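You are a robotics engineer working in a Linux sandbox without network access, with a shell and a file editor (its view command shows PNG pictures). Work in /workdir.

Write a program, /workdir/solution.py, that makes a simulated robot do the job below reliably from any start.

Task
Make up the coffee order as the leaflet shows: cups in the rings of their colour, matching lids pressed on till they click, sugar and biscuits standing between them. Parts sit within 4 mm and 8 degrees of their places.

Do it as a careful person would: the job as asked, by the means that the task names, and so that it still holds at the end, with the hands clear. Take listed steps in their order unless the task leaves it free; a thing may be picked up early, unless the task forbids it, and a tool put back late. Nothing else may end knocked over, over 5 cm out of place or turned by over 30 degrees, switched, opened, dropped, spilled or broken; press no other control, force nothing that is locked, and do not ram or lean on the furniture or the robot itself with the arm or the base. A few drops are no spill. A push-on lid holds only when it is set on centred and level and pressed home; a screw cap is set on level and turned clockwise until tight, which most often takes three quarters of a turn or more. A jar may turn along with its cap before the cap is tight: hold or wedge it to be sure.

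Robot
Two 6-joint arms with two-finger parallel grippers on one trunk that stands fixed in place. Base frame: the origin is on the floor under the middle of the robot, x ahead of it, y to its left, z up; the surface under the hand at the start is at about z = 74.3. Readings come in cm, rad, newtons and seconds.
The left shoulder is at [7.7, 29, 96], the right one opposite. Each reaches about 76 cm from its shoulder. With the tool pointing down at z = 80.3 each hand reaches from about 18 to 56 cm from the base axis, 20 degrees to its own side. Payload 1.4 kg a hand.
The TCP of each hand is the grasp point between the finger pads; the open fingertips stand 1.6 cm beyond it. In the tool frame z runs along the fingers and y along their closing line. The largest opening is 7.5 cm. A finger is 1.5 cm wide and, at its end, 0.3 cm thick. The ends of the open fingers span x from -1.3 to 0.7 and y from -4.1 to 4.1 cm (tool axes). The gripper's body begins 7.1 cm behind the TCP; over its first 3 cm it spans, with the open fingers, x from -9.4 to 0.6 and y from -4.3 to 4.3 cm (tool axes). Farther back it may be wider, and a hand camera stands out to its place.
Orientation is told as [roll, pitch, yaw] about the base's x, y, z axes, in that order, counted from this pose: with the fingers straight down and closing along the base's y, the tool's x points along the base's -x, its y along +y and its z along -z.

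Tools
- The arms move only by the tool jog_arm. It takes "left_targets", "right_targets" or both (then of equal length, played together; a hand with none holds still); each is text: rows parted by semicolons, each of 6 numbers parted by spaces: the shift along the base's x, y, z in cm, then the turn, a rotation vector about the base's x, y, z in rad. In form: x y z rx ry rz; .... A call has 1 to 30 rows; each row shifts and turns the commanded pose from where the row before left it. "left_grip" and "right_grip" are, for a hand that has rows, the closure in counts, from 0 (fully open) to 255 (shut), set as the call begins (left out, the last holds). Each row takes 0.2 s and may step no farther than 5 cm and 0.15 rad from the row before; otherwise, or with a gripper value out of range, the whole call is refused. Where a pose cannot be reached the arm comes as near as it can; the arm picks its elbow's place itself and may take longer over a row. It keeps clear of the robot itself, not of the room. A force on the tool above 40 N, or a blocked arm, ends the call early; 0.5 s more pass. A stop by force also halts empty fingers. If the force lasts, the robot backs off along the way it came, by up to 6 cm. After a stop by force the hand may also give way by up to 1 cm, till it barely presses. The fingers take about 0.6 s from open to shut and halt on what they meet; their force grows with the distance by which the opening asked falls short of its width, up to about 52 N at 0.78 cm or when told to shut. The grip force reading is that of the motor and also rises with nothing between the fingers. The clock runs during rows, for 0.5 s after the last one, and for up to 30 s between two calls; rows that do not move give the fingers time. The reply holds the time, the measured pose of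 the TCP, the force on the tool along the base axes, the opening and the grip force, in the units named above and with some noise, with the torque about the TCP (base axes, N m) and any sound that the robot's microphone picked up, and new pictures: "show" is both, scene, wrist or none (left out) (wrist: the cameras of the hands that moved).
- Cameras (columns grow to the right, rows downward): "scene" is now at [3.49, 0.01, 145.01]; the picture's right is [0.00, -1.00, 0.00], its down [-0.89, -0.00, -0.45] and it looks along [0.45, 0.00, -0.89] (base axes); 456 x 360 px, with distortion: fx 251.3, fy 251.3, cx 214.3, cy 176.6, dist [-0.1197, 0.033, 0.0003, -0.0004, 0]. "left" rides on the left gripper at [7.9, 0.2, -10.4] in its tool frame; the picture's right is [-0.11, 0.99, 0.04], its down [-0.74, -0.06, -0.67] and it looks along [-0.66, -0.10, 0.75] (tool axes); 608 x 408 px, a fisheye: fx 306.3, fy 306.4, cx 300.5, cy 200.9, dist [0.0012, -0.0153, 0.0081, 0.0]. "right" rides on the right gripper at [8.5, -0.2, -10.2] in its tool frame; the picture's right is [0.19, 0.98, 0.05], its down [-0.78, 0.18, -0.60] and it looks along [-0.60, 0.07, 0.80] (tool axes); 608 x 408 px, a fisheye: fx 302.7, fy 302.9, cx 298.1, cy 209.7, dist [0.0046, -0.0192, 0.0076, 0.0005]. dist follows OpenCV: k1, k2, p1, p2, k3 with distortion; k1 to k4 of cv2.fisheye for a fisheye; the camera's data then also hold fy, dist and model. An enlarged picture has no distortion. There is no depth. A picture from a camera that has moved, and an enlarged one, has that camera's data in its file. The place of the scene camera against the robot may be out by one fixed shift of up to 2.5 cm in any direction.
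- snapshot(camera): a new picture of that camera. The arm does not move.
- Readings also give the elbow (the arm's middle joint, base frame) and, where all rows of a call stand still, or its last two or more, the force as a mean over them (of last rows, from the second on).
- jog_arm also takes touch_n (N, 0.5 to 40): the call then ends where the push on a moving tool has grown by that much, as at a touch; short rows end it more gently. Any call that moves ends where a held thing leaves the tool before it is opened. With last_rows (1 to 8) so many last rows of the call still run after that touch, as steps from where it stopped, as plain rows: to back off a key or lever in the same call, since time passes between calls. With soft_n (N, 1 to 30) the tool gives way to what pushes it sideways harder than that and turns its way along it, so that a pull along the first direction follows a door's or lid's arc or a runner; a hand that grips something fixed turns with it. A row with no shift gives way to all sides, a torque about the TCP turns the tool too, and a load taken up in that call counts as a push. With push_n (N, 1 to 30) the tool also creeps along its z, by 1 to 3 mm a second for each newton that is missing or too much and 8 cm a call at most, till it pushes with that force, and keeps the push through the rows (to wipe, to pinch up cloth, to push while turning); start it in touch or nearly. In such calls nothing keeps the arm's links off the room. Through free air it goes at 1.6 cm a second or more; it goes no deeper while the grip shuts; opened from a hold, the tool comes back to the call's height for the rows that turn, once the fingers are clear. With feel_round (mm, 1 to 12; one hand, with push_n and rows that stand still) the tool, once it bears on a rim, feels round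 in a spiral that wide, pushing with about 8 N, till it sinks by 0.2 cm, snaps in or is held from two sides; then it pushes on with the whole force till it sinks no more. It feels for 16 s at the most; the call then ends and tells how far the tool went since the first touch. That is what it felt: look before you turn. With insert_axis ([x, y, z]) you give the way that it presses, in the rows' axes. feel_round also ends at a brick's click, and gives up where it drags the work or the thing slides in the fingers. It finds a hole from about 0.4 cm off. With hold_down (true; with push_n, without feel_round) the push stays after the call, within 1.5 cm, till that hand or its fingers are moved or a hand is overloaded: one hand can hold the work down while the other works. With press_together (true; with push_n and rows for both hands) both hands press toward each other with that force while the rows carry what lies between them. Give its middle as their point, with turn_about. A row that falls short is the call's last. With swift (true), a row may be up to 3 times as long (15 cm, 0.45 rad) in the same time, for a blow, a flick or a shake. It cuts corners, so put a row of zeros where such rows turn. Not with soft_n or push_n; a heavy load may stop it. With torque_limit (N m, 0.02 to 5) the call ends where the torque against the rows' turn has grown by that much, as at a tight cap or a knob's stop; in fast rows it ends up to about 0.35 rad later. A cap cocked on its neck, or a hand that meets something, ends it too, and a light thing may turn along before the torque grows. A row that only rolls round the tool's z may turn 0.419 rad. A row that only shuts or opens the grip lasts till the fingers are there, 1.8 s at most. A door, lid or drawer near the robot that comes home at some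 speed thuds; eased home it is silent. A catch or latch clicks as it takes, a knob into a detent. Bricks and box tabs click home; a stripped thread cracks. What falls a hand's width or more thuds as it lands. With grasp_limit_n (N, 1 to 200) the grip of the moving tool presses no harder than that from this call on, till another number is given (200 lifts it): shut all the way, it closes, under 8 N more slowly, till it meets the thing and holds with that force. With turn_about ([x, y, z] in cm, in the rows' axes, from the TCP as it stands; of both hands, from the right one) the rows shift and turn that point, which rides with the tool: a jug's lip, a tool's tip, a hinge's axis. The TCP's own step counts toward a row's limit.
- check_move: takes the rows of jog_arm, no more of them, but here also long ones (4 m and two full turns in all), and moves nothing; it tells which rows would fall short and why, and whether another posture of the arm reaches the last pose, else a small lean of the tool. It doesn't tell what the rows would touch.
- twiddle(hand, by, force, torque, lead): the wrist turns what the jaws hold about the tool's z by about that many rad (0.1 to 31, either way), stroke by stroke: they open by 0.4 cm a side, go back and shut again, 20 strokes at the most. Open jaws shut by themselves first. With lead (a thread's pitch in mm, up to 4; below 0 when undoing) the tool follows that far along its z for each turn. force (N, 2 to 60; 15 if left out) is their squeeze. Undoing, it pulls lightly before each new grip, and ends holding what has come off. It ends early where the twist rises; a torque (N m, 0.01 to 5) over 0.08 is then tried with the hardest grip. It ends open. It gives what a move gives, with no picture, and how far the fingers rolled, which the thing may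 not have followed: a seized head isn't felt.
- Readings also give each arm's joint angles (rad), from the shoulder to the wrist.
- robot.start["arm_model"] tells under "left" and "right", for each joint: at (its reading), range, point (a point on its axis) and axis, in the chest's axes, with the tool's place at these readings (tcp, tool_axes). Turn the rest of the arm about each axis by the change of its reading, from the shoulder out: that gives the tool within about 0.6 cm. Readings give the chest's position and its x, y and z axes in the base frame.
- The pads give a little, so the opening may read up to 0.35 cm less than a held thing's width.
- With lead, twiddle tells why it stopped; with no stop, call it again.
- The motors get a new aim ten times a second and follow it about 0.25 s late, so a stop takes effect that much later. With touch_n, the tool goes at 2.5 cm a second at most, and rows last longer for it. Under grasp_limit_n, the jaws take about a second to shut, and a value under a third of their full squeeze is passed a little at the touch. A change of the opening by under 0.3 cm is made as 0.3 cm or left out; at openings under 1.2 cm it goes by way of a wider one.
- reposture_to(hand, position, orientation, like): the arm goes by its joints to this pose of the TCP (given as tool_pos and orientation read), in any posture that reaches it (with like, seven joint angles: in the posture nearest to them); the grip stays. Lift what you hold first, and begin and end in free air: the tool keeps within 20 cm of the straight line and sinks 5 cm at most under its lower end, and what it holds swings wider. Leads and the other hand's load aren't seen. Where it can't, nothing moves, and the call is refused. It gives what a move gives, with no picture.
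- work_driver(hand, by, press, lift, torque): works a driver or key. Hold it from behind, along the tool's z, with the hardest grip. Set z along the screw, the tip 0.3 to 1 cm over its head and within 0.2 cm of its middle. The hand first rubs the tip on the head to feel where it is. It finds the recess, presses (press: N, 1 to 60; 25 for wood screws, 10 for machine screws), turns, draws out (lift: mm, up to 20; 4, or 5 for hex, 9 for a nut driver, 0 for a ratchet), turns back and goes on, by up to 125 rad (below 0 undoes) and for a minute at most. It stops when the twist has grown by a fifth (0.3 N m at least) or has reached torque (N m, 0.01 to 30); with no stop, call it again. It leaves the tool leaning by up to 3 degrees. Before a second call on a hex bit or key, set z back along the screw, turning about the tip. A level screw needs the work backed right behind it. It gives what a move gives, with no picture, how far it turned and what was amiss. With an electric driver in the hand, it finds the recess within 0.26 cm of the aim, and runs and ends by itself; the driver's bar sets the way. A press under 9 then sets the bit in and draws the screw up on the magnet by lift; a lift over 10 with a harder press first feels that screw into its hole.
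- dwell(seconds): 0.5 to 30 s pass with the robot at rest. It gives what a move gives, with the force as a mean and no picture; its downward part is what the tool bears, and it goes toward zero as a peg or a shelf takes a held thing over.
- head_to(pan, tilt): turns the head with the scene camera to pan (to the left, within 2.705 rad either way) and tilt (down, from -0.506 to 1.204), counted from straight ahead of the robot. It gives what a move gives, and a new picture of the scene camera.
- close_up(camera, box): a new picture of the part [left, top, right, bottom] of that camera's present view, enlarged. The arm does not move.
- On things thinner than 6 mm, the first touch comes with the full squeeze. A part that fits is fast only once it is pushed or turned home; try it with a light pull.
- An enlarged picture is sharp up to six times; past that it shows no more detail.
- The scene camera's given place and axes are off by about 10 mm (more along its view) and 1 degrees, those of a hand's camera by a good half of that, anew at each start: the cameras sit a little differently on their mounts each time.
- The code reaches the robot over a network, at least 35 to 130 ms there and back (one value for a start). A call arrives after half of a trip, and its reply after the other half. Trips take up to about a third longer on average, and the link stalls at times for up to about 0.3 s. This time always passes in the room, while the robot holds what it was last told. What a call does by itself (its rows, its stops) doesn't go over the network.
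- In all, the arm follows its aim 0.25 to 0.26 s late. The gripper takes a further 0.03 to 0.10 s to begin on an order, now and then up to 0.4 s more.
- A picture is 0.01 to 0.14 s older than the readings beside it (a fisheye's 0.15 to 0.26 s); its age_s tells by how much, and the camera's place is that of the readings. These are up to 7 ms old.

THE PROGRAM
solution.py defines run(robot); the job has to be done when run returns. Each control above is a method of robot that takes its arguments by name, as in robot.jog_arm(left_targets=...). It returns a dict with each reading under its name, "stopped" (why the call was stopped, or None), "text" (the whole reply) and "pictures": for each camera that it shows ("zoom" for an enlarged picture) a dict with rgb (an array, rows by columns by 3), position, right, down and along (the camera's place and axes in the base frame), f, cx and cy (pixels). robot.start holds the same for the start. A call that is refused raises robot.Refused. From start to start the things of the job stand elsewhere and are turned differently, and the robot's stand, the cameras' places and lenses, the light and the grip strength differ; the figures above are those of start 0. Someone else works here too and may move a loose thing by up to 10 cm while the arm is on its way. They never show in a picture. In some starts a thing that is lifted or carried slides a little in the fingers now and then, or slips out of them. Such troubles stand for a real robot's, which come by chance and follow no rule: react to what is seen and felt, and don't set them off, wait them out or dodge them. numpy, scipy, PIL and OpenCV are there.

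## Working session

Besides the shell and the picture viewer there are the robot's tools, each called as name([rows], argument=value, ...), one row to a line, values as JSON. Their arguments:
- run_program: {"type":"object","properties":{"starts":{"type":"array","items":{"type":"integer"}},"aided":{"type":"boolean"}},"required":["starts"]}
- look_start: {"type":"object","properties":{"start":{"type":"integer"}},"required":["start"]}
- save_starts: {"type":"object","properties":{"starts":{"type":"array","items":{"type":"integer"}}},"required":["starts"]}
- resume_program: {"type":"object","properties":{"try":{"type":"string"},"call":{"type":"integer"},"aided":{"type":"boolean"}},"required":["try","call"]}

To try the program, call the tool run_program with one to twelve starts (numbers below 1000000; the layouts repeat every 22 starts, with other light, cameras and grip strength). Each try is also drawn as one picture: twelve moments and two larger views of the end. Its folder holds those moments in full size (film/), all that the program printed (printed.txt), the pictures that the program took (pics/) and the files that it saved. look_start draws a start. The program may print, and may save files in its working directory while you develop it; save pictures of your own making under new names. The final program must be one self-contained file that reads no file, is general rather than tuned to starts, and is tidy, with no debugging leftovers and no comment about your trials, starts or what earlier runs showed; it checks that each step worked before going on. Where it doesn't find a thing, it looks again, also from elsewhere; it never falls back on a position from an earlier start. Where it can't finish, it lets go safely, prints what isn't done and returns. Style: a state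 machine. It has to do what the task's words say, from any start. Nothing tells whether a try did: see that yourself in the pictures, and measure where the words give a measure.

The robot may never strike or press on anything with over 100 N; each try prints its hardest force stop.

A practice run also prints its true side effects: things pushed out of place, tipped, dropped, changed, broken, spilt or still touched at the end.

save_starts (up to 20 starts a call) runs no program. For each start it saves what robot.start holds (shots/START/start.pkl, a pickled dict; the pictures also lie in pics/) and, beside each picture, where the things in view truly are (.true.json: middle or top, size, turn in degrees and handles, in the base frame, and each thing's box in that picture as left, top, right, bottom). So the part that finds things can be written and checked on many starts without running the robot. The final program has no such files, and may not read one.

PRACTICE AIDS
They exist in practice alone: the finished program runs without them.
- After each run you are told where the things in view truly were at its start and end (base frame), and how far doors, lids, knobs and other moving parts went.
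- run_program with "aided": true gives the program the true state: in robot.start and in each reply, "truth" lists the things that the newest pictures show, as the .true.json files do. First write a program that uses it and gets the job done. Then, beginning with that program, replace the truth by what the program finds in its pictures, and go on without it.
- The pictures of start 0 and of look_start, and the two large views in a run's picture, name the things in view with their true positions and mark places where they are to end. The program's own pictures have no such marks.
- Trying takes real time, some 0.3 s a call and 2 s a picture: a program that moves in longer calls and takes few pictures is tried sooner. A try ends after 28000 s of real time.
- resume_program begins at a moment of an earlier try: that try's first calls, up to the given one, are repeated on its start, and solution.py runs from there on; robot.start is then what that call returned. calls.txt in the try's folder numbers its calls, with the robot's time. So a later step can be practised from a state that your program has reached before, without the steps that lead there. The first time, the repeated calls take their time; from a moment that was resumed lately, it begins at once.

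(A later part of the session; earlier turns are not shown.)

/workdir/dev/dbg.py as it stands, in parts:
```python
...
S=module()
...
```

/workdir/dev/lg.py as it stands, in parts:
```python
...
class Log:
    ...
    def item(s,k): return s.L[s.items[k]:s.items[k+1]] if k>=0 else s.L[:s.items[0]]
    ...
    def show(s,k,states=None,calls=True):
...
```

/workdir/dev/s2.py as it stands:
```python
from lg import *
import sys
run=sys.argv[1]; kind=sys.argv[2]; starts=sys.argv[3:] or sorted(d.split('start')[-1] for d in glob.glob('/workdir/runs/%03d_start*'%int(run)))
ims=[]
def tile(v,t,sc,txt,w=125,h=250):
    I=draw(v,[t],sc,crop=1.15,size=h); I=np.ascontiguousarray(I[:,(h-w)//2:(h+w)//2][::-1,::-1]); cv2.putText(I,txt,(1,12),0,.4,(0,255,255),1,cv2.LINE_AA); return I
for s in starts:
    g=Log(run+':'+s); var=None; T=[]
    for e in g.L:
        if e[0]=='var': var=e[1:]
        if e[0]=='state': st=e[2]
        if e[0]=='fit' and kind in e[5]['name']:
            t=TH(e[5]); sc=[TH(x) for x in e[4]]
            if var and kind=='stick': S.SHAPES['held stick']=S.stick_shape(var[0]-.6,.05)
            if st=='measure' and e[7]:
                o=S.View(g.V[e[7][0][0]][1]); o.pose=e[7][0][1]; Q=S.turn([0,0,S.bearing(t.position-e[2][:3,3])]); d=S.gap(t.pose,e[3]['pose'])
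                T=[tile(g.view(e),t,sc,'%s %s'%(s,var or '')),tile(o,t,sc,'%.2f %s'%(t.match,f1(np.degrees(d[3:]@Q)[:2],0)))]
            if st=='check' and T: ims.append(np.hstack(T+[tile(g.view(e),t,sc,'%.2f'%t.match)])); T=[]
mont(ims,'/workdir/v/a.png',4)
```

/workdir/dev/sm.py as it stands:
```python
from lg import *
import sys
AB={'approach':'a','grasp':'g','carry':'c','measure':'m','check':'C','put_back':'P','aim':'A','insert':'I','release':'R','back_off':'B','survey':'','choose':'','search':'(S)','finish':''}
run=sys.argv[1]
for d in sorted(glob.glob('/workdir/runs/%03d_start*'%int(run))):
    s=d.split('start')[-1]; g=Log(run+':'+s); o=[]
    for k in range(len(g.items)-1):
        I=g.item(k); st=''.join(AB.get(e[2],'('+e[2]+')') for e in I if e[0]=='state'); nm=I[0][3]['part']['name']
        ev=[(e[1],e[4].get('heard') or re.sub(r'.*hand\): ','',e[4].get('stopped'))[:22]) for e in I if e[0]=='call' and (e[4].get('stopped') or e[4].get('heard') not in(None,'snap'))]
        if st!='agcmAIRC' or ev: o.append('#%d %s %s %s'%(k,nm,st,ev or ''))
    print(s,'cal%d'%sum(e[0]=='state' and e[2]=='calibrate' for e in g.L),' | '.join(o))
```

```bash
cd /workdir; cat parts/5_scene.py parts/6_job.py
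```

```text
# ---------------------------------------------------------------- what is where

CARRIER_BOX = lattice((-15, 15), (-15, 15), (0, 8))
GOOD_MATCH, FAIR_MATCH = 0.7, 0.45


class Scene:
    """The carrier with its seats, and the loose things round it."""

    def __init__(self, carrier):
        self.carrier = carrier
        self.table = carrier.position[2]
        self.seats = seats_of_the_order()
        self.loose = []
        self.mistaken = []

    def seated(self, carrier):
        return [seat.part.moved(carrier.pose) for seat in self.seats if seat.part]

    def things(self):
        return [self.carrier] + self.seated(self.carrier) + self.loose

    def named(self, name):
        return [thing for thing in self.loose if thing.name == name]

    def missing(self, name):
        empty = sum(seat.name == name and not seat.part for seat in self.seats)
        return (2 if name == "caddy" else empty) - len(self.named(name))

    def see_carrier(self, camera, doubt, screens=()):
        """The carrier as the camera sees it; it is sought farther off if it has been moved."""
        view = camera.look(self.carrier.position + CARRIER_BOX)
        near = seek(view, self.carrier, 1.5, doubt, [*screens, *self.seated(self.carrier)])
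        if near.match > GOOD_MATCH:
            return near
        view = camera.look(self.carrier.position + 1.7 * CARRIER_BOX)
        far = seek(view, self.carrier, 12, doubt, [*screens, *self.seated(self.carrier)],
                   angles=np.arange(-48, 49, 4) * DEG)
        far = fit(view, far, doubt, [*screens, *self.seated(far)], window=0.9)
        return far if far.match > near.match + 0.1 else near

    def move_carrier(self, found):
        if found.match > FAIR_MATCH:
            pose = upright((*found.position[:2], self.table), yaw_of(found.pose))
            self.carrier = replace(self.carrier, pose=pose)

    def free_spots(self, farthest):
        spots = lattice(np.arange(18, farthest, 0.5), np.arange(-56, 56, 0.5), (self.table,))
        for thing in self.things():
            near = norm(spots - thing.position, axis=1) < 18
            near[near] = thing.distance(spots[near] + 0.3 * UP) < 1.5
            spots = spots[~near]
        return spots

    def gather(self, views, name, spots, turns, least):
        """Add the clearest things of this name at the spots, as many as are missing."""
        sample, screens, found = Thing(name, np.eye(4), self.carrier.scale), self.things(), []
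        for view in views if self.missing(name) else ():
            for score, thing in scan(view, sample, spots, turns, screens, self.missing(name) + 3):
                score *= 0.5 ** sum(other.name == name and norm(other.position - thing.position) < 2
                                    for other in self.mistaken)
                if score > least and (thing.kind not in ("cup", "lid")
                                      or looks_right(view, thing, screens)):
                    found.append((score, thing))
        for _, thing in sorted(found, key=lambda entry: -entry[0]):
            if self.missing(name) and all(norm(other.position - thing.position) > 5
                                          for other in self.loose if other.kind == thing.kind):
                self.loose.append(thing)

    def take_stock(self, views, farthest):
        """Find the caddies, the cups and lids on the table, and what stands in the caddies."""
        yaws = [turn(yaw * DEG * UP) for yaw in range(0, 180, 10)]
        self.gather(views, "caddy", self.free_spots(72)[::3], yaws, 0.25)
        for name in ("black cup", "black lid", "white cup", "white lid"):
            self.gather(views, name, self.free_spots(farthest), [np.eye(3)], 0.35)
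        caddies = self.named("caddy")
        pockets = np.vstack([(x, 0, CADDY_FLOOR) + 0.3 * lattice(range(-2, 3), range(-2, 3), (0,))
                             for x in (POCKET_AT, -POCKET_AT)])
        for name in ("biscuit", "sugar stick") if caddies else ():
            self.gather(views, name, np.vstack([caddy.world(pockets) for caddy in caddies]),
                        [caddy.pose[:3, :3] for caddy in caddies], 0.25)
        for caddy, biscuit in itertools.product(caddies, self.named("biscuit")):
            if caddy.distance(biscuit.position) < 0:
                biscuit.pose = frame(caddy.pose[:3, :3], biscuit.position)


# ---------------------------------------------------------------- the job

TABLE_GUESS = 74.0
# Where a hand looks at the carrier from: its offset from it, on its own side, lean and swerve.
LOOKOUTS = [((-14, 12, 23), 10, 0), ((-8, 30, 17), 20, 17), ((6, 30, 17), 25, 0),
            ((2, 16, 15), 25, 17), ((-8, 7, 14), 25, -17), ((-12, -4, 15), 25, 0),
            ((-6, 5, 21), 5, 17)]
# Where a part that caught on the rim of its seat is aimed next, in the tool's heading.
PECKS = 0.2 * np.array([(0, 0, 0), (0, 0, 0), (1, 0, 0), (-1, 0, 0), (0, 1, 0), (0, -1, 0)])
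MOST_SETBACKS = 8
LID_FORCE = 34


class State(Enum):
    CALIBRATE = auto()
    SURVEY = auto()
    SEARCH = auto()
    CHOOSE = auto()
    APPROACH = auto()
    GRASP = auto()
    CARRY = auto()
    MEASURE = auto()
    AIM = auto()
    INSERT = auto()
    RELEASE = auto()
    CHECK = auto()
    PUT_BACK = auto()
    BACK_OFF = auto()
    FINISH = auto()
    DONE = auto()


class Job:
    """The state machine: each state has a method of its name, which gives the next state."""

    def __init__(self, robot):
        self.link = Link(robot)
        self.head = Head(self.link)
        self.arms = [Arm(self.link, name) for name in ("left", "right")]
        self.scene = None
        self.plan = None
        self.gripped = None         # the part as the fingers took it, in the tool's axes
        self.held = None            # the same as it was last seen
        self.setbacks = Counter()   # by the name of the part
        self.visits = Counter()     # of each state since the plan was made

    def run(self):
        state = State.CALIBRATE
        while state is not State.DONE:
            self.visits[state] += 1
            state = getattr(self, state.name.lower())()

    # helpers

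    def planner(self):
        return Planner(self.arms, self.scene.carrier, self.scene.things())

    def screens(self):
        others = [thing for thing in self.scene.things() if thing is not self.plan.part]
        return self.plan.arm.parts() + others

    def park(self):
        for arm in self.arms:
            arm.park()

    def sight_carrier(self, arm, calibration):
        """Look at the carrier from each lookout; tells from how many it was found."""
        count = 0
        for offset, lean, swerve in LOOKOUTS:
            middle = calibration.carrier.position
            place = middle + np.multiply(offset, (1, arm.side, 1))
            arm.face(place, bearing(middle - place) + arm.side * swerve * DEG, lean)
            if arm.fingertips_match < 0.85:
                arm.find_fingertips()
            view = arm.look()
            found = find_carrier(view, calibration.carrier, 7, np.array([-5, 0, 5]) * DEG,
                                 arm.parts())
            if found.match > 0.55:
                calibration.add(arm, view, found)
                calibration.solve()
                count += 1
        arm.park()
        return count

    def see_held(self, views, screens):
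        """The part as it hangs in the fingers; it may have slid along their faces."""
        tool, yaw = self.plan.arm.pose(), self.gripped.kind == "biscuit"
        part, sway = self.gripped.moved(tool), HANDLING[self.gripped.kind].sway
        found = fit(views, part, doubts(0.3, 0.2, sway, yaw), screens)
        slid = seek(views, part, 3.0, doubts(0.3, 0.3, 4, yaw), screens, axes=tool[:3, [2, 0, 1]],
                    depths=(-0.15, 0, 0.15), angles=np.arange(-24, 25, 4) * DEG)
        return slid if slid.match > found.match + 0.08 and slid.seen > found.seen else found

    def is_holding(self, found):
        """Take over how the part was found in the fingers; tells whether it is still there."""
        arm, handling = self.plan.arm, HANDLING[found.kind]
        if found.match > FAIR_MATCH:
            self.held = found.moved(inv(arm.pose()))
        if handling.shut_to:
            return found.match > FAIR_MATCH
        return arm.width() > 0.85 * handling.width * found.scale

    def look_at_held(self):
        return self.plan.arm.look_at(self.held.moved(self.plan.arm.pose()), 2.0)

    def see_seat(self, carrier):
        """Find the goal anew from the carrier in the hand's picture; gives the carrier as seen."""
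        if self.plan.seat:
            arm = self.plan.arm
            view = arm.look()
            screens = arm.parts() + [self.held.moved(arm.pose())] + self.scene.seated(carrier)
            level = replace(self.scene.carrier, pose=frame(self.scene.carrier.pose[:3, :3], carrier.position))
            found = fit(view, level, doubts(0.4, 0.3, 0.5, 0.7), screens, window=0.7)
            carrier = found if found.match > FAIR_MATCH else carrier
            self.plan.goal = self.plan.seat.pose(carrier)
        return carrier

    def tool_goal(self, height=0.0):
        """The tool's pose that holds the part upright at this height over its goal."""
        goal = self.plan.goal
        twist = yaw_of(self.plan.release @ self.held.pose) - yaw_of(goal)
        if self.held.kind == "biscuit":
            twist -= wrapped(twist, np.pi)
        return goal @ upright(height * UP, twist) @ inv(self.held.pose)

    def foot(self):
        return put(self.plan.arm.pose(), self.held.position)

    def rim(self):
        """The height of the seat's rim over the goal."""
        return HANDLING[self.held.kind].depth * self.held.scale if self.plan.seat else 0.0

    def lift(self):
        """Take the held part straight up to the height of travel."""
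        arm = self.plan.arm
        for _ in range(3):
            goal = self.planner().raised(arm.pose(), self.foot())
            if goal[2, 3] > arm.pose()[2, 3] + 0.5:
                arm.edge_to(goal)

    def withdraw(self):
        arm = self.plan.arm
        arm.edge_by(max(0, self.scene.table + 14 - arm.pose()[2, 3]) * UP)

    # the states

    def calibrate(self):
        """Learn the errors of the arms and the cameras from many looks at the carrier."""
        self.park()
        self.head.turn_to(0.0, 1.05 - 0.05 * self.visits[State.CALIBRATE])
        guess = Thing("carrier", upright((42, 0, TABLE_GUESS)))
        found = find_carrier(self.head.lens, guess, 24, np.arange(0, 360, 6) * DEG)
        view = self.head.look(found.position + CARRIER_BOX)
        found = fit(view, found, doubts(2, 2, 4, 4))
        if found.match > FAIR_MATCH:
            eye = view.pose[:3, 3]
            scale = (eye[2] - TABLE_GUESS) / (eye[2] - found.position[2])
            pose = upright(eye + scale * (found.position - eye), yaw_of(found.pose))
            calibration = Calibration(Thing("carrier", pose, scale))
            calibration.add(self.head, view, found)
            sightings = min([self.sight_carrier(arm, calibration) for arm in self.arms])
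            if sightings >= 4 and calibration.solve() < 4 * self.visits[State.CALIBRATE]:
                self.scene = Scene(calibration.carrier)
                return State.SURVEY
        for owner in [self.head] + self.arms:
            owner.errors = np.zeros_like(owner.errors)
        return State.CALIBRATE if self.visits[State.CALIBRATE] < 3 else State.FINISH

    def survey(self):
        """With the arms out of the way, find the carrier and all that stands round it."""
        scene = self.scene
        self.park()
        scene.move_carrier(scene.see_carrier(self.head, doubts(1, 0, 0, 5)))
        heights = (scene.table, scene.table + 5)
        scene.loose = []
        scene.take_stock([self.head.look(lattice((18, 72), (-4 * side, 51 * side), heights))
                          for side in (1, -1)], farthest=63)
        return State.CHOOSE

    def search(self):
        """A part of this step hasn't been found: look for it from the hands."""
        for arm in self.arms:
            views = []
            for x, y, heading in ((26, 34, 0.5), (32, 26, 0.0), (28, 16, -0.5)):
                arm.face((x, y * arm.side, self.scene.table + 24), heading * arm.side, 0)
                views.append(arm.look())
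            arm.park()
            self.scene.take_stock(views, farthest=70)
        return State.CHOOSE

    def choose(self):
        """Pick the next move: the leaflet's steps in turn, and in each the hardest move first."""
        scene = self.scene
        for kind in HANDLING:
            seats = [seat for seat in scene.seats if seat.kind == kind and seat.is_ready()
                     and self.setbacks[seat.name] < MOST_SETBACKS]
            names = dict.fromkeys(seat.name for seat in seats)
            plans = [self.planner().first_move(scene.named(name),
                                               [seat for seat in seats if seat.name == name])
                     for name in names if scene.named(name)]
            plans = [plan for plan in plans if plan.merit > 0]
            if plans:
                self.plan = min(plans, key=lambda plan: plan.merit)
                self.visits.clear()
                return State.APPROACH
            if seats and self.visits[State.SEARCH] < 2:
                return State.SEARCH
            self.setbacks.update({name: MOST_SETBACKS for name in names})
        return State.FINISH

    def approach(self):
        """Come down over the part with open fingers, steering by pictures of it."""
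        plan, arm, part = self.plan, self.plan.arm, self.plan.part
        tips = part.world(HANDLING[part.kind].height * UP)
        to_top = part.corners()[:, 2].max() - tips[2]
        over = shifted(self.planner().raised(plan.grasp, tips), 3 * UP)
        if not (arm.move(over, width=opening_for(part))
                and arm.move(shifted(plan.grasp, (to_top + 3.5) * UP), pace=2)):
            return State.BACK_OFF
        for height in (2.0, 1.0, 0.4):
            guess = replace(part, pose=shifted(part.pose, (plan.part.position - part.position) * UP))
            view = arm.look_at(guess, 1.5)
            found = seek(view, guess, 1.5, doubts(1, 0.06, 0, 10 * (part.kind == "biscuit")),
                         self.screens())
            if found.match < FAIR_MATCH:
                self.scene.mistaken.append(plan.part)
                return State.BACK_OFF
            part, plan.grasp = found, found.pose @ inv(part.pose) @ plan.grasp
            if not arm.edge_to(shifted(plan.grasp, (to_top + height) * UP)):
                return State.BACK_OFF
        self.held = part.moved(inv(plan.grasp))
        return State.GRASP if norm(gap(plan.grasp, arm.pose())[:2]) < 0.6 else State.BACK_OFF

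    def grasp(self):
        """Go down round the part, shut the fingers on it and lift it."""
        plan, arm, handling = self.plan, self.plan.arm, HANDLING[self.held.kind]
        if arm.lower(arm.pose()[2, 3] - plan.grasp[2, 3], stride=1.0, give=0.8) > 0.4:
            return State.BACK_OFF
        self.held = self.held.moved(inv(arm.pose()) @ plan.grasp)
        self.held.pose[1, 3] = 0
        if self.held.kind == "stick":
            self.held.name = "held stick"
        self.gripped = self.held
        arm.grip(handling.shut_to * self.held.scale, grasp_limit_n=handling.squeeze)
        if abs(arm.width() - (handling.shut_to or handling.width) * self.held.scale) > 0.45:
            return State.BACK_OFF
        self.link.snaps = 0
        arm.edge_by(2.4 * UP, pace=0.4)
        return State.CARRY

    def carry(self):
        """Take the part over everything else to above its goal."""
        plan, arm = self.plan, self.plan.arm
        self.lift()
        view = self.look_at_held()
        if not self.is_holding(self.see_held(view, self.screens())):
            return State.BACK_OFF
        self.lift()
        over = shifted(plan.release, (arm.pose()[2, 3] - plan.release[2, 3]) * UP)
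        arm.edge_to(over, pace=2.5)
        if norm(gap(over, arm.pose())[:3]) < 2.5:
            return State.MEASURE
        return State.CARRY if self.visits[State.CARRY] < 3 else State.PUT_BACK

    def measure(self):
        """See the part from its own hand and from the other, both set right by the carrier."""
        scene, plan, arm = self.scene, self.plan, self.plan.arm
        views, screens = [], []
        if plan.seat:
            other = next(other for other in self.arms if other is not arm)
            offset = np.array([-8, 26 * other.side, 22])
            other.face(plan.goal[:3, 3] * (1, 1, 0) + scene.table * UP + offset, bearing(-offset), 30)
            screens = other.parts()
            from_aside = scene.see_carrier(other, doubts(1, 1, 1, 3),
                                           screens + arm.parts() + [self.held.moved(arm.pose())])
            if norm(from_aside.corners() - scene.carrier.corners(), axis=1).max() > 2:
                scene.move_carrier(from_aside)
            view = other.look_at(self.held.moved(arm.pose()), 3.0)
            view.pose = self.see_seat(scene.carrier).pose @ inv(from_aside.pose) @ view.pose
            views = [view] if from_aside.match > FAIR_MATCH else []
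        views.append(self.look_at_held())
        found = self.see_held(views, screens + self.screens())
        return State.AIM if self.is_holding(found) else State.BACK_OFF

    def aim(self):
        """Come down to just over the rim of the seat, steering by pictures of the carrier."""
        plan, arm = self.plan, self.plan.arm
        aside = turn(bearing(plan.release[:3, 2]) * UP) @ PECKS[self.visits[State.INSERT] % len(PECKS)]
        carrier = self.scene.carrier
        top = max(self.foot()[2] - plan.goal[2, 3] - self.rim() - 0.8, 1.0)
        for height in np.geomspace(top, 0.3, 5):
            tool = shifted(self.tool_goal(self.rim() + height), aside)
            if height > 1.0:
                arm.edge_to(tool)
            else:
                arm.edge_by(put(tool, self.held.position) - self.foot())
            carrier = self.see_seat(carrier)
        plan.goal = shifted(plan.goal, aside)
        miss = norm((self.foot() - plan.goal[:3, 3])[:2])
        if miss < HANDLING[self.held.kind].aim + 0.02 * self.visits[State.AIM] or not plan.seat:
            return State.INSERT
        arm.edge_by(2.5 * UP)
        return State.AIM if self.visits[State.AIM] < 12 else State.PUT_BACK

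    def insert(self):
        """Lower the part into its seat; a lid is pressed till it snaps."""
        plan, arm, kind = self.plan, self.plan.arm, self.held.kind
        arm.edge_by(put(plan.goal, (self.rim() - 0.1) * UP) - self.foot())
        depth = self.foot()[2] - plan.goal[2, 3] - (0.15 if kind == "stick" else 0.0)
        left = arm.lower(depth, stride=0.5, give=1.0)
        if kind == "biscuit" and left > 0.5:
            arm.wiggle(0.9)
            left = arm.lower(self.foot()[2] - plan.goal[2, 3], stride=0.5, give=0.6)
        home = left < 0.5 or not plan.seat
        if plan.seat and kind == "lid":
            if left < self.rim() + 0.3 and not self.link.snaps:
                arm.press(LID_FORCE)
            home = self.link.snaps > 0
        if home:
            return State.RELEASE
        arm.relax()
        self.lift()
        most = 2 if kind == "lid" else len(PECKS)
        return State.MEASURE if self.visits[State.INSERT] < most else State.PUT_BACK

    def release(self):
        """Let go and draw the hand up."""
        plan, arm = self.plan, self.plan.arm
        if self.held.kind == "lid":
            arm.relax()
        plan.goal = arm.pose() @ self.held.pose
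        arm.grip(opening_for(plan.part))
        arm.edge_by(5 * UP)
        if plan.seat:
            return State.CHECK
        self.withdraw()
        return State.SURVEY

    def check(self):
        """See whether the part sits in its seat."""
        plan, arm, scene = self.plan, self.plan.arm, self.scene
        part = replace(plan.part, pose=plan.goal)
        view = arm.look()
        screens = arm.parts() + scene.seated(scene.carrier)
        carrier = fit(view, scene.carrier, doubts(0.4, 0.3, 0.5, 0.7), screens + [part], window=0.9)
        goal = plan.seat.pose(carrier)
        part.pose = goal @ upright((0, 0, 0), yaw_of(part.pose) - yaw_of(goal))
        doubt = doubts(0.2, 0.05, 2, 3 * (part.kind == "biscuit"))
        part = fit(arm.look_at(part, 1.0), part, doubt, screens + [carrier], window=0.6)
        plan.seat.part = part.moved(inv(carrier.pose))
        self.withdraw()
        return State.SURVEY

    def put_back(self):
        """The part won't go in as it is held: take it to a free spot of the table."""
        self.setbacks[self.plan.part.name] += 2
        self.plan = self.planner().way_out(self.plan)
        self.visits.clear()
        return State.CARRY

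    def back_off(self):
        """The fingers hold nothing: open them, draw the hand up and begin this part again."""
        self.setbacks[self.plan.part.name] += 1
        self.plan.arm.grip(opening_for(self.plan.part))
        self.withdraw()
        return State.SURVEY

    def finish(self):
        self.park()
        seats = self.scene.seats if self.scene else seats_of_the_order()
        undone = [seat.name for seat in seats if not seat.part]
        print("Not done: " + ", ".join(undone) if undone else "The order is made up.")
        return State.DONE


def run(robot):
    Job(robot).run()
```

```bash
cd /workdir/dev; cat dbg.py tail.py; sed -i 's/I=np.ascontiguousarray(I\[:,(h-w)/I=cv2.resize(I,(h,h)); I=np.ascontiguousarray(I[:,(h-w)/' s2.py; export OMP_NUM_THREADS=1; python3 s2.py 13 stick; python3 sm.py 13
```

```text
import sys,glob,types,pickle,cv2,numpy as np
sys.path[:0]=['/workdir']
from mont import mont
np.set_printoptions(precision=2,suppress=True,linewidth=200)
def source(): return ''.join(open(f).read() for f in sorted(glob.glob('/workdir/parts/*.py')))
def module():
    m=types.ModuleType('S'); sys.modules['S']=m; open('/tmp/S.py','w').write(source()); exec(compile(source(),'/tmp/S.py','exec'),m.__dict__); return m
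S=module()
def draw(view,things,screens=(),crop=None,size=400,txt=''):
    I=np.clip(view.rgb,0,255).astype(np.uint8)[...,::-1]; A=[S.outline(view,t,screens)[1] for t in things]
    lo=np.zeros(2); w,h=view.size
    if crop and len(np.vstack(A)):
        B=np.vstack([view.project(t.corners()) for t in things]); w=h=(B.max(0)-B.min(0)).max()*crop; lo=(B.min(0)+B.max(0))/2-w/2
    k=size/w; I=cv2.warpAffine(I,np.array([[k,0,-k*lo[0]],[0,k,-k*lo[1]]]),(size,int(h*k)),flags=cv2.INTER_CUBIC)
    for px,col in zip(A,[(0,255,0),(255,0,255),(255,255,0),(0,0,255)]*9):
        for u in (px-lo)*k: cv2.circle(I,(int(u[0]*8),int(u[1]*8)),9,col,-1,cv2.LINE_AA,3)
    cv2.putText(I,txt,(3,14),0,.45,(0,255,255),1,cv2.LINE_AA)
    return I
def tool(r,h):
    a,b,c=r[h+'_orientation']; return S.frame(S.tool_axes(c,-b,a),r[h+'_tool_pos'])
def tune(name,make,x0,cases,doubt,steps,rounds=4,win=.2):
    """coordinate search of shape parameters; cases: [view,thing,screens]"""
    def cost(x,keep=False):
        make(x); c=0
        for k in cases:
            v,t,sc=k
            f=S.fit(v,t,doubt,sc,window=win)
            if keep: k.append(f) if False else None; res.append(f)
            P,px,n,ti=S.outline(v,f,sc); o,real=S.nearest_edges(v,px,n,ti,.15*v.pixels_per_cm(f.position)); o=o/v.pixels_per_cm(f.position)
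            c+=np.mean(np.log1p((np.where(real,o,.15)/.015)**2))
        return c/len(cases)
    x=np.array(x0,float); st=np.array(steps,float)*np.ones(len(x)); best=cost(x)
    for r in range(rounds):
        for i in range(len(x)):
            for sg in (1,-1):
                moved=False
                while True:
                    y=x.copy(); y[i]+=sg*st[i]; c=cost(y)
                    if c<best-1e-4: best,x,moved=c,y,True
                    else: break
                if moved: break
        print(r,'%.3f'%best,np.round(x,3).tolist()); st*=.6
    res=[]; cost(x,True); return x,res


# ================= DEBUG TAIL
import pickle, time, traceback, copy, os
_LOG = []
_T0 = time.time()
_OUT = []
def _note(*a):
    _OUT.append(" ".join(str(x) for x in a))
class _Robot:
    def __init__(s, r):
        s.r = r; s.start = r.start; s.Refused = r.Refused; s.n = 0; s.truth = r.start.get("truth")
    def __getattr__(s, name):
        def f(**k):
            r = getattr(s.r, name)(**k); s.n += 1
            s.truth = r.get("truth", s.truth)
            _LOG.append(("call", s.n, name, k, {a: b for a, b in r.items() if a != "pictures"}))
            return r
        return f
def _plain(t):
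    return dict(name=t.name, pose=t.pose.copy(), scale=t.scale, match=t.match, seen=t.seen)
_depth = [0]; _VIEWS = {}
def _wrap(name):
    g = globals(); f = g[name]
    import inspect; sig = inspect.signature(f)
    def w(*a, **k):
        _depth[0] += 1
        try: r = f(*a, **k)
        finally: _depth[0] -= 1
        if not _depth[0]:
            b = sig.bind(*a, **k).arguments; vs = list(np.ravel(a[0])); v = vs[-1]
            res = [(c, _plain(t)) for c, t in r] if isinstance(r, list) else _plain(r)
            _LOG.append((name, v.n, v.pose.copy(), _plain(a[1]), [_plain(t) for t in b.get("screens", ())], res, b.get("doubt"), [(u.n, u.pose.copy()) for u in vs[:-1]]))
        return r
    g[name] = w
for _n in ("fit", "seek", "scan", "find_carrier"): _wrap(_n)
_vi = View.__init__
def _view_init(s, p):
    _vi(s, p); s.n = len(_VIEWS); _VIEWS[s.n] = (_R[0].n, p)
View.__init__ = _view_init
_R = [None]
def _state(name):
    f = getattr(Job, name)
    def w(s):
        p = s.plan
        _LOG.append(("state", _R[0].n, name, p and dict(merit=p.merit, arm=p.arm.name, part=_plain(p.part), grasp=p.grasp, release=p.release, seat=p.seat and p.seat.at),
                     s.scene and _plain(s.scene.carrier), [(a.errors.copy(), a.mount.copy(), a.told_mount.copy(), a.fingertips_match) for a in s.arms], [_plain(t) for t in s.scene.loose] if s.scene else []))
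        if _STOP(s, name): return State.DONE
        return f(s)
    setattr(Job, name, w)
for _s in State:
    if _s is not State.DONE: _state(_s.name.lower())
def _STOP(s, name): return False
def run(robot):
    _R[0] = _Robot(robot)
    try: Job(_R[0]).run()
    except Exception: traceback.print_exc(limit=-4, file=__import__("sys").stdout)
    finally:
        pickle.dump((_LOG, _VIEWS, robot.start), open("log.pkl", "wb"))
        print("calls", _R[0].n, "views", len(_VIEWS), "real %.0f cpu %.0f" % (time.time() - _T0, time.process_time()))
44 cal1 #0 sugar stick agcmAIRC [(52, 'the held thing left th')]
45 cal1 
46 cal1 #0 sugar stick agcmB  | #2 sugar stick agcmAIRC [(126, 'the held thing left th')] | #3 biscuit agcmAAIRC 
47 cal1 #0 sugar stick agcmAAIRC 
48 cal1 #1 sugar stick agcmAIRC [(100, 'the held thing left th')]
49 cal1 #1 sugar stick agcB(S)(S)  | #3 biscuit agcmAAIRC 
51 cal1 #1 sugar stick agcmAAIRC  | #2 biscuit agcmAAIRC  | #3 biscuit agcmAAIRC 
52 cal1 #0 sugar stick agcmAAIRC  | #1 sugar stick agcmAIRC [(111, 'the held thing left th')] | #2 biscuit agcmAAAIRC 
```

View /workdir/v/a.png

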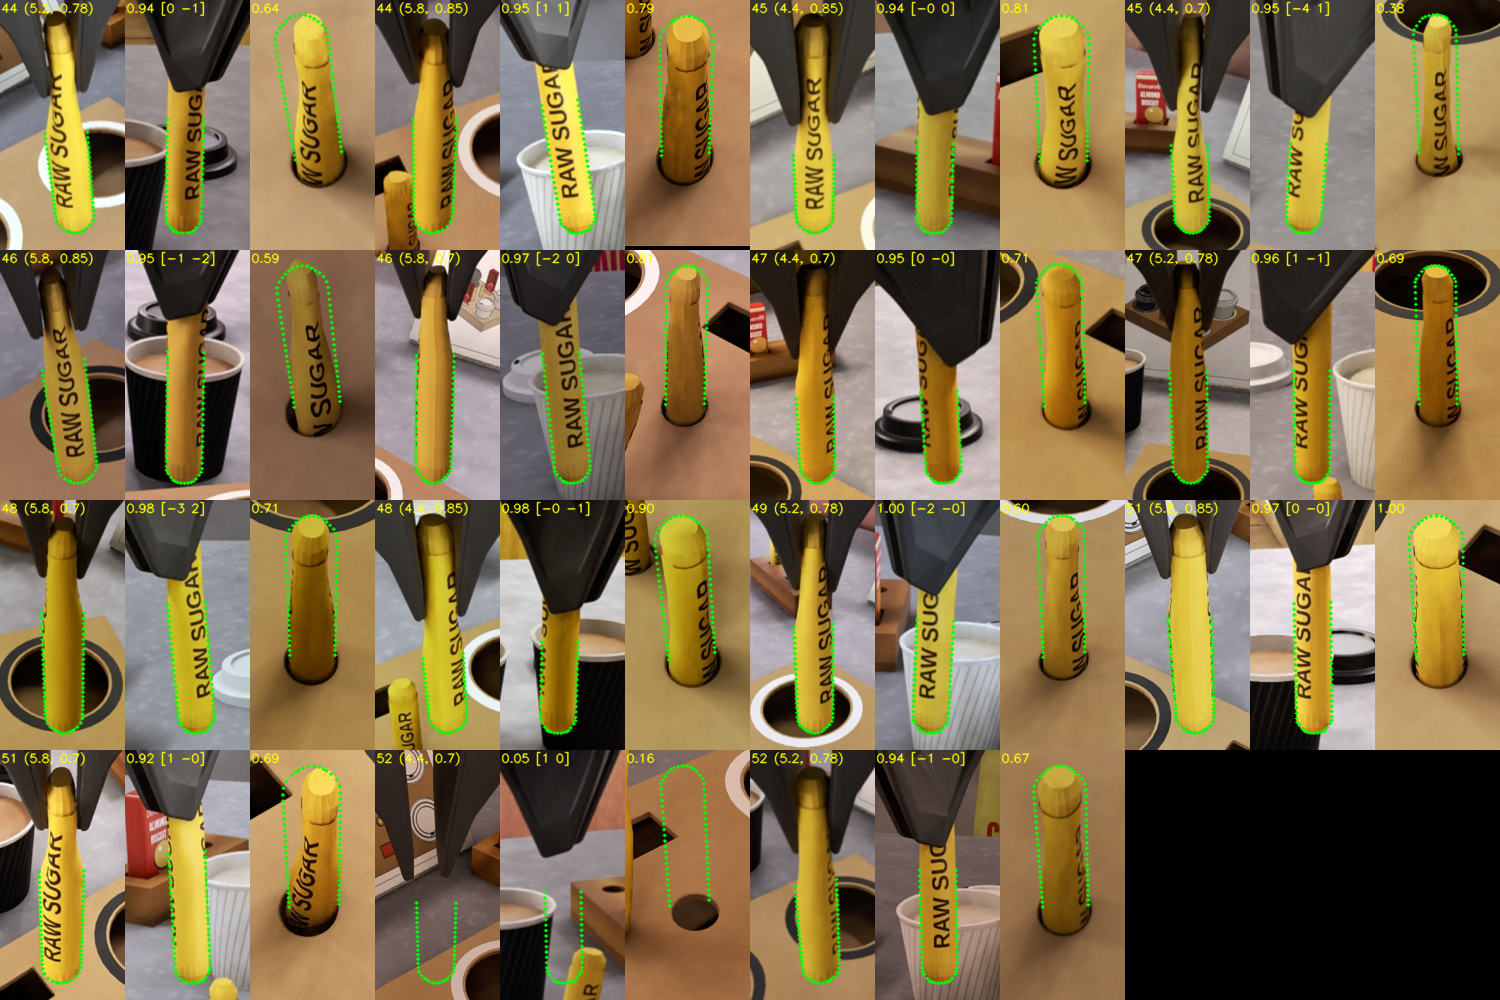

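```bash
cd /workdir/dev; export OMP_NUM_THREADS=1; python3 -c "
from lg import *
g=Log('13:46'); print([e[1:] for e in g.L if e[0]=='var']); g.show(0,states=['grasp','carry','measure','back_off'])
g=Log('13:49'); print([e[1:] for e in g.L if e[0]=='var']); g.show(1,states=['approach','grasp','carry','measure','back_off'])
"
```

```text
[(5.8, 0.85), (5.8, 0.85), (5.8, 0.7), (4.4, 0.85), (4.4, 0.85), (4.4, 0.85)]
#0 call 40 sugar stick left merit 2.0 lean 20 at [55.0 34.3] hd 5 -> [39.0 7.3] hd -35
-- grasp
49 [0.01 0.00 -1.00]  -> [55.36 34.39 8.55] F [0 -0 -0] w2.62 g0 T[56.2 33.6 77.2] 
50 [0.01 0.00 -0.97]  -> [55.33 34.32 7.61] F [0 -1 1] w2.62 g0 T[56.2 33.6 77.2] 
51 [0.00 0.00 0.00] {'grasp_limit_n': 200, 'grip': 228} -> [55.23 34.33 7.39] F [-2 0 -0] w0.80 g0 T[56.1 33.5 77.2] 
52 [0.11 -0.01 3.02]  -> [55.11 34.36 9.57] F [0 -0 -1] w0.80 g0 T[56.1 33.5 77.2] 
-- carry
53 [-0.05 -0.06 6.16]  -> [55.09 34.34 15.69] F [-0 -0 -1] w0.80 g0 T[56.1 33.5 77.2] 
     v28 held stick m0.00 n0 d[0.00 0.00 0.00] r[0.0 0.0 0.0] at [55.19 34.32 8.65]
     v28 held stick m0.55 n27 d[-1.00 0.04 -3.60] r[3.9 -15.7 -0.2] at [54.19 34.36 5.04]
55 [-0.04 -0.03 3.61]  -> [55.27 34.49 19.84] F [-2 -0 -1] w0.80 g0 T[56.1 33.5 77.2] 
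56 [-16.77 -28.18 0.11]  -> [39.05 6.96 19.93] F [-0 0 -1] w0.80 g0 T[56.1 33.5 77.2] 
-- measure
57 [0.00 0.00 0.00]  -> [39.05 6.96 19.93] F [-0 1 -0] w0.80 g0 T[56.1 33.5 77.2] 
     v29 carrier m1.00 n357 d[-0.25 0.14 0.17] r[0.1 0.1 0.4] at [40.89 7.29 0.17]
     v31 carrier m0.96 n215 d[0.08 -0.04 0.02] r[0.1 0.0 0.1] at [41.23 7.10 0.02]
     v32 held stick m0.13 n15 d[0.16 0.17 -0.54] r[3.0 -1.7 -0.0] at [39.35 7.05 12.35]
     v32 held stick m0.20 n18 d[2.61 -1.84 -0.51] r[13.7 20.6 -0.1] at [41.80 5.05 12.37]
-- back_off
62 [0.00 0.00 0.00] {'grip': 166} -> [39.03 6.92 19.93] F [-1 1 -1] w2.62 g0 T[56.1 33.5 77.2] 
63 [0.00 0.00 -0.00]  -> [39.03 6.92 19.93] F [-2 1 -2] w2.62 g0 T[56.1 33.5 77.2] 
[(5.2, 0.78), (5.8, 0.85), (5.8, 0.85), (5.8, 0.85), (5.8, 0.85), (5.8, 0.85), (5.8, 0.85)]
#1 call 88 sugar stick left merit 1.6 lean 30 at [62.7 37.1] hd 7 -> [48.4 8.4] hd -27
-- approach
89 [42.80 -11.77 -12.04] {'grip': 165} -> [62.57 37.26 13.99] F [-3 -0 -0] w2.62 g0 T[62.6 37.0 77.8] 
90 [0.01 0.00 -0.83]  -> [62.55 37.20 13.36] F [-2 -1 1] w2.62 g0 T[62.6 37.0 77.8] 
     v43 sugar stick m0.97 n62 d[0.38 -0.02 0.00] r[0.0 0.0 0.0] at [63.35 37.09 0.56]
92 [0.52 -0.18 -2.12]  -> [63.02 37.04 11.17] F [-1 1 -0] w2.62 g0 T[62.6 37.0 77.8] 
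     v44 sugar stick m1.00 n65 d[-0.02 -0.04 0.00] r[0.0 0.0 -0.0] at [63.33 37.05 0.56]
94 [0.03 -0.01 -0.92]  -> [63.14 36.97 10.23] F [0 0 0] w2.62 g0 T[62.6 37.0 77.8] 
     v45 sugar stick m0.97 n63 d[0.02 0.04 0.00] r[0.0 0.0 -0.0] at [63.34 37.08 0.56]
96 [-0.08 0.37 -0.54]  -> [62.93 37.17 9.41] F [2 1 -0] w2.62 g0 T[62.6 37.0 77.8] 
-- grasp
97 [0.01 -0.00 -1.03]  -> [63.08 37.17 8.69] F [0 0 1] w2.62 g0 T[62.6 37.0 77.8] 
98 [0.01 0.00 -0.99]  -> [63.04 37.17 7.70] F [0 0 1] w2.62 g0 T[62.6 37.0 77.8] 
99 [0.00 0.00 0.00] {'grasp_limit_n': 200, 'grip': 228} -> [62.96 37.19 7.38] F [0 1 -0] w0.74 g0 T[62.5 37.1 77.8] 
100 [0.09 0.01 3.07]  -> [62.96 37.22 9.72] F [-1 -1 -1] w0.74 g0 T[62.6 37.0 78.2] 
-- carry
101 [-0.08 -0.01 6.28]  -> [63.20 37.27 16.36] F [-1 0 -0] w0.74 g0 T[58.3 38.3 74.3] 
     v46 held stick m0.00 n0 d[0.00 0.00 0.00] r[0.0 0.0 0.0] at [63.46 37.34 9.17]
     v46 held stick m0.00 n0 d[1.07 0.12 4.10] r[-3.1 23.8 0.1] at [64.53 37.46 13.28]
-- back_off
103 [0.00 0.00 0.00] {'grip': 165} -> [63.21 37.25 16.36] F [1 1 1] w2.64 g0 T[58.2 38.1 74.3] 
104 [0.00 -0.00 -0.00]  -> [63.21 37.25 16.36] F [3 -1 1] w2.64 g0 T[58.2 38.1 74.3] 
```

```bash
cd /workdir/dev; export OMP_NUM_THREADS=1; python3 -c "
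from lg import *
g=Log('13:52'); print([e[1:] for e in g.L if e[0]=='var']); g.show(0,states=['grasp','carry','measure','back_off','check'])
g.show(1,states=['grasp','carry'])
g=Log('13:44'); g.show(0,states=['grasp','carry'])
"; ls ../runs/013_start52/; cat ../runs/013_start52/printed.txt | tail -5
```

```text
[(4.4, 0.7), (5.2, 0.78), (5.8, 0.85), (5.8, 0.85), (5.8, 0.85)]
#0 call 39 sugar stick left merit 2.0 lean 20 at [56.5 37.6] hd 9 -> [42.4 3.6] hd -36
-- grasp
48 [0.00 -0.01 -1.00]  -> [56.93 37.58 9.78] F [-0 0 2] w2.81 g0 T[55.8 36.9 77.7] 
49 [0.00 -0.01 -1.00]  -> [56.83 37.58 8.87] F [1 0 1] w2.81 g0 T[55.8 36.9 77.7] 
50 [0.00 -0.01 -1.00]  -> [56.87 37.54 7.87] F [-0 0 1] w2.81 g0 T[55.8 36.9 77.7] 
51 [0.00 -0.01 -0.81]  -> [56.76 37.54 7.03] F [0 -0 1] w2.81 g0 T[55.8 36.9 77.7] 
52 [0.00 0.00 0.00] {'grasp_limit_n': 200, 'grip': 229} -> [56.78 37.56 6.86] F [0 0 0] w0.81 g0 T[55.8 36.9 77.7] 
53 [0.13 0.06 3.01]  -> [56.75 37.61 8.91] F [1 1 -0] w0.81 g0 T[55.9 36.9 78.7] 
-- carry
54 [-0.03 0.11 7.55]  -> [56.95 37.60 16.66] F [-0 1 -1] w0.81 g0 T[56.1 36.9 86.4] 
     v27 held stick m0.88 n38 d[-0.24 -0.14 -0.22] r[-0.8 1.1 0.0] at [57.01 37.59 10.04]
     v27 held stick m0.97 n34 d[0.77 -0.08 -1.09] r[0.9 -23.6 0.4] at [58.02 37.64 9.17]
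56 [-14.71 -33.84 0.15]  -> [42.63 3.44 17.43] F [0 1 0] w0.83 g0 T[42.9 5.1 80.3] 
-- measure
57 [0.00 0.00 0.00]  -> [42.63 3.44 17.43] F [-1 1 1] w0.83 g0 T[42.9 5.0 80.3] 
     v28 carrier m0.94 n335 d[-0.19 0.15 0.04] r[0.1 0.0 0.3] at [40.16 3.84 0.04]
     v30 carrier m0.96 n222 d[0.13 0.01 -0.00] r[-0.2 0.0 -0.2] at [40.48 3.71 -0.00]
     v31 held stick m0.05 n4 d[-0.05 -0.38 -0.06] r[0.7 -0.2 -0.0] at [42.95 2.78 10.97]
     v31 held stick m0.49 n43 d[0.11 -0.50 -3.17] r[8.2 9.0 0.1] at [43.12 2.66 7.86]
-- check
     v43 carrier m0.92 n235 d[0.19 0.13 -0.01] r[-0.1 0.0 -0.1] at [40.54 3.83 -0.01]
     v44 sugar stick m0.16 n9 d[0.18 0.02 0.01] r[-0.3 2.2 -0.0] at [42.96 3.63 0.43]
94 [-0.00 -0.00 -0.00]  -> [40.93 5.48 14.53] F [-0 -1 -2] w2.83 g0 T[44.6 1.3 76.8] 
#1 call 99 sugar stick right merit 2.0 lean 20 at [55.3 -24.7] hd 6 -> [38.0 3.7] hd 47
-- grasp
108 [-0.19 0.01 -1.16]  -> [55.31 -24.49 9.76] F [-0 0 2] w2.79 g0 T[54.1 -25.4 77.7] 
109 [-0.01 0.03 -1.01]  -> [55.40 -24.43 8.71] F [-0 1 0] w2.79 g0 T[54.1 -25.4 77.7] 
110 [-0.01 0.02 -0.79]  -> [55.25 -24.45 7.91] F [-1 -1 0] w2.79 g0 T[54.1 -25.4 77.7] 
111 [0.00 0.00 0.00] {'grasp_limit_n': 200, 'grip': 227} -> [55.29 -24.42 7.81] F [-3 -1 -0] w0.83 g3 T[54.1 -25.4 77.7] {'stopped': 'stopped in row 3 (right hand): the held thing left the tool; the commanded pose is now the measured one'}
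112 [0.00 0.00 0.00] {'grasp_limit_n': 200, 'grip': 227} -> [55.29 -24.40 7.81] F [-0 1 -0] w0.83 g2 T[54.1 -25.4 77.7] 
113 [0.08 -0.03 2.71]  -> [55.24 -24.37 10.10] F [-1 -0 -1] w0.83 g3 T[54.1 -25.4 79.9] 
-- carry
114 [0.05 -0.10 7.30]  -> [55.24 -24.35 17.16] F [-0 -0 -1] w0.83 g3 T[54.4 -25.4 86.8] 
     v51 held stick m0.98 n50 d[-0.18 0.01 0.04] r[-0.3 -1.3 0.0] at [55.25 -24.34 9.92]
     v51 held stick m1.00 n43 d[0.24 0.09 -0.26] r[3.0 -17.3 -0.2] at [55.66 -24.26 9.62]
116 [-16.36 27.61 0.12]  -> [38.07 3.99 17.73] F [0 -1 0] w0.82 g2 T[36.8 3.3 87.8] 
#0 call 40 sugar stick left merit 2.0 lean 20 at [52.9 29.3] hd -1 -> [36.0 0.1] hd -45
-- grasp
49 [0.01 -0.00 -1.00]  -> [53.35 29.15 9.35] F [-0 0 2] w2.75 g0 T[54.1 29.0 78.7] 
50 [0.00 -0.00 -1.01]  -> [53.30 29.11 8.27] F [-0 1 -0] w2.75 g0 T[54.1 29.0 78.7] 
51 [0.00 -0.00 -0.67]  -> [53.38 29.13 7.61] F [-0 0 1] w2.75 g0 T[54.1 29.0 78.7] 
52 [0.00 0.00 0.00] {'grasp_limit_n': 200, 'grip': 228} -> [53.45 29.11 7.52] F [1 1 -0] w0.75 g2 T[54.1 29.0 78.7] {'stopped': 'stopped in row 1 (left hand): the held thing left the tool; the commanded pose is now the measured one'}
53 [0.00 0.00 0.00] {'grasp_limit_n': 200, 'grip': 228} -> [53.44 29.11 7.49] F [0 0 0] w0.75 g3 T[54.1 29.0 78.7] 
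54 [0.05 0.01 2.70]  -> [53.31 29.10 9.52] F [0 -0 -1] w0.75 g2 T[53.9 29.0 80.6] 
-- carry
55 [-0.04 0.02 7.07]  -> [53.40 29.11 16.57] F [0 0 -1] w0.75 g2 T[54.0 29.0 87.6] 
     v28 held stick m0.94 n48 d[-0.24 0.09 -0.01] r[0.2 -0.9 -0.0] at [53.36 29.20 9.55]
     v28 held stick m1.00 n45 d[0.07 0.08 -0.22] r[-0.4 -13.6 0.1] at [53.67 29.19 9.33]
57 [-18.17 -30.75 0.08]  -> [36.15 -0.19 16.99] F [-1 1 -1] w0.75 g2 T[37.0 -0.5 88.2] 
calls.txt
film
film.png
log.pkl
pics
printed.txt
solution.py
Not done: white cup, white lid, black cup, black lid, white cup, white lid, black cup, black lid
calls 272 views 115 real 509 cpu 27
```

```bash
cd /workdir/dev; export OMP_NUM_THREADS=1; cat > t37.py <<'E'
from lg import *
import sys
for run in sys.argv[1:]:
  for d in sorted(glob.glob('/workdir/runs/%03d_start*'%int(run))):
    s=d.split('start')[-1]; g=Log(run+':'+s); var=None
    vars_=[(i,e[1:]) for i,e in enumerate(g.L) if e[0]=='var']
    for k in range(len(g.items)-1):
        I=g.item(k); p=I[0][3]
        if 'stick' not in p['part']['name']: continue
        var=[v for i,v in vars_ if i<g.items[k]]; h=p['arm']; out=[]; z=None
        for e in I:
            if e[0]=='state': st=e[2]
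            if e[0]=='call' and h+'_tool_pos' in e[4] and st in('grasp','carry'):
                r=e[4]
                if 'grasp_limit_n' in e[3] or z is not None:
                    T=[t for t in r['truth'] if t['name']=='sugar stick']; t=min(T,key=lambda t:S.norm(np.array(r[h+'_tool_pos'][:2])-t['centre'][:2]))
                    dz=t['centre'][2]-r[h+'_tool_pos'][2]
                    if 'grasp_limit_n' in e[3]: z=dz
                    out.append('%s%.2f/%.1f/%.1f'%('*' if r['stopped'] else '',r[h+'_gripper_width'],r[h+'_grip_force'],dz-z))
        print(run,s,k,h[0],'sc %.2f'%p['part']['scale'],var[-1] if var else '',' '.join(out))
E
python3 t37.py 12 13
```

```text
12 22 8 l sc 1.02  1.03/1.5/0.0 1.03/1.4/-0.1 1.03/1.7/-0.2
12 22 9 r sc 1.02  1.01/0.1/0.0 1.01/0.1/-9.2
12 22 10 r sc 1.02  
12 22 11 r sc 1.02  
12 22 12 l sc 1.02  
12 23 8 l sc 0.94  1.03/0.1/0.0 1.03/0.0/-8.6
12 23 9 l sc 0.94  
12 23 10 l sc 0.94  
12 23 11 r sc 0.94  
12 23 12 r sc 0.94  0.97/0.0/0.0 0.97/0.1/-8.2
12 23 13 r sc 0.94  
12 24 8 l sc 0.92  0.84/0.0/0.0 0.84/0.0/-0.4 0.84/0.6/-0.3
12 24 9 r sc 0.92  0.91/0.9/0.0 0.91/0.3/-0.0 0.91/0.7/-0.3
12 25 9 l sc 0.95  1.01/1.2/0.0 1.01/0.4/-0.1 1.01/0.6/-0.1
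12 25 10 r sc 0.95  1.01/0.6/0.0 1.01/0.8/-0.2 1.01/1.2/-0.1 1.01/0.6/-0.2
12 26 8 l sc 1.00  1.00/1.4/0.0 1.00/1.1/0.0 1.00/1.3/-0.2
12 26 9 r sc 1.00  1.05/0.8/0.0 1.05/0.2/-0.1 1.05/0.7/-0.3
12 28 8 r sc 0.94  0.99/0.7/0.0 0.99/1.4/-0.1 0.99/1.3/-0.1
12 28 9 l sc 0.94  0.99/1.0/0.0 0.99/1.1/-0.0 0.99/0.8/-0.3
13 44 0 l sc 1.02 (5.2, 0.78) *0.75/2.5/0.0 0.75/2.8/0.0 0.75/2.4/-0.1 0.75/2.5/-0.2 0.75/2.4/-0.3
13 44 1 r sc 1.02 (5.8, 0.85) 0.85/2.1/0.0 0.83/2.1/-0.1 0.83/2.1/-0.2 0.83/2.1/-0.1
13 45 0 l sc 0.94 (4.4, 0.85) 0.77/3.1/0.0 0.77/2.9/-0.1 0.77/3.3/-0.1 0.77/3.4/-0.1
13 45 1 r sc 0.94 (4.4, 0.7) 0.69/1.9/0.0 0.69/2.2/-0.1 0.69/2.2/-0.1 0.69/2.4/-0.4
13 46 0 l sc 0.92 (5.8, 0.85) 0.80/0.0/0.0 0.80/0.0/-2.2 0.80/0.0/-8.3 0.80/0.2/-12.5 0.80/0.0/-12.6
13 46 1 l sc 0.92 (5.8, 0.85) 0.77/0.0/0.0 0.77/0.1/-0.1 0.77/0.3/-0.1 0.77/0.4/-0.0
13 46 2 r sc 0.92 (5.8, 0.7) *0.64/2.1/0.0 0.64/2.5/0.0 0.64/2.5/-0.1 0.64/2.1/-0.1 0.64/2.3/-0.3
13 47 0 l sc 0.95 (4.4, 0.7) 0.70/1.6/0.0 0.70/1.9/-0.2 0.70/2.2/-0.1 0.70/2.3/-0.2
13 47 1 r sc 0.95 (5.2, 0.78) 0.70/2.1/0.0 0.70/1.9/-0.1 0.70/2.5/-0.0 0.70/2.4/-0.2
13 48 0 r sc 1.00 (5.8, 0.7) 0.67/2.3/0.0 0.67/2.5/-0.1 0.67/2.7/-0.1 0.67/2.3/-0.2
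13 48 1 l sc 1.00 (4.4, 0.85) *0.87/1.7/0.0 0.87/1.6/0.0 0.87/1.4/-0.0 0.87/1.6/-0.0 0.87/1.4/-0.1
13 49 0 r sc 0.94 (5.2, 0.78) 0.70/2.4/0.0 0.70/2.0/-0.1 0.70/3.1/-0.1 0.70/2.2/-0.4
13 49 1 l sc 0.94 (5.8, 0.85) 0.74/0.0/0.0 0.74/0.0/-1.9 0.74/0.1/-12.5
13 51 0 l sc 1.00 (5.8, 0.85) 0.88/1.2/0.0 0.88/1.2/-0.1 0.88/1.7/-0.1 0.88/1.8/-0.2
13 51 1 r sc 1.00 (5.8, 0.7) 0.75/2.2/0.0 0.75/2.5/-0.1 0.75/2.4/-0.0 0.75/2.1/-0.3
13 52 0 l sc 1.07 (4.4, 0.7) 0.81/0.1/0.0 0.81/0.1/-1.0 0.81/0.0/-1.1 0.83/0.0/-8.2
13 52 1 r sc 1.07 (5.2, 0.78) *0.83/3.2/0.0 0.83/2.4/0.0 0.83/2.6/-0.1 0.83/3.0/-0.3 0.82/2.5/-0.1
```

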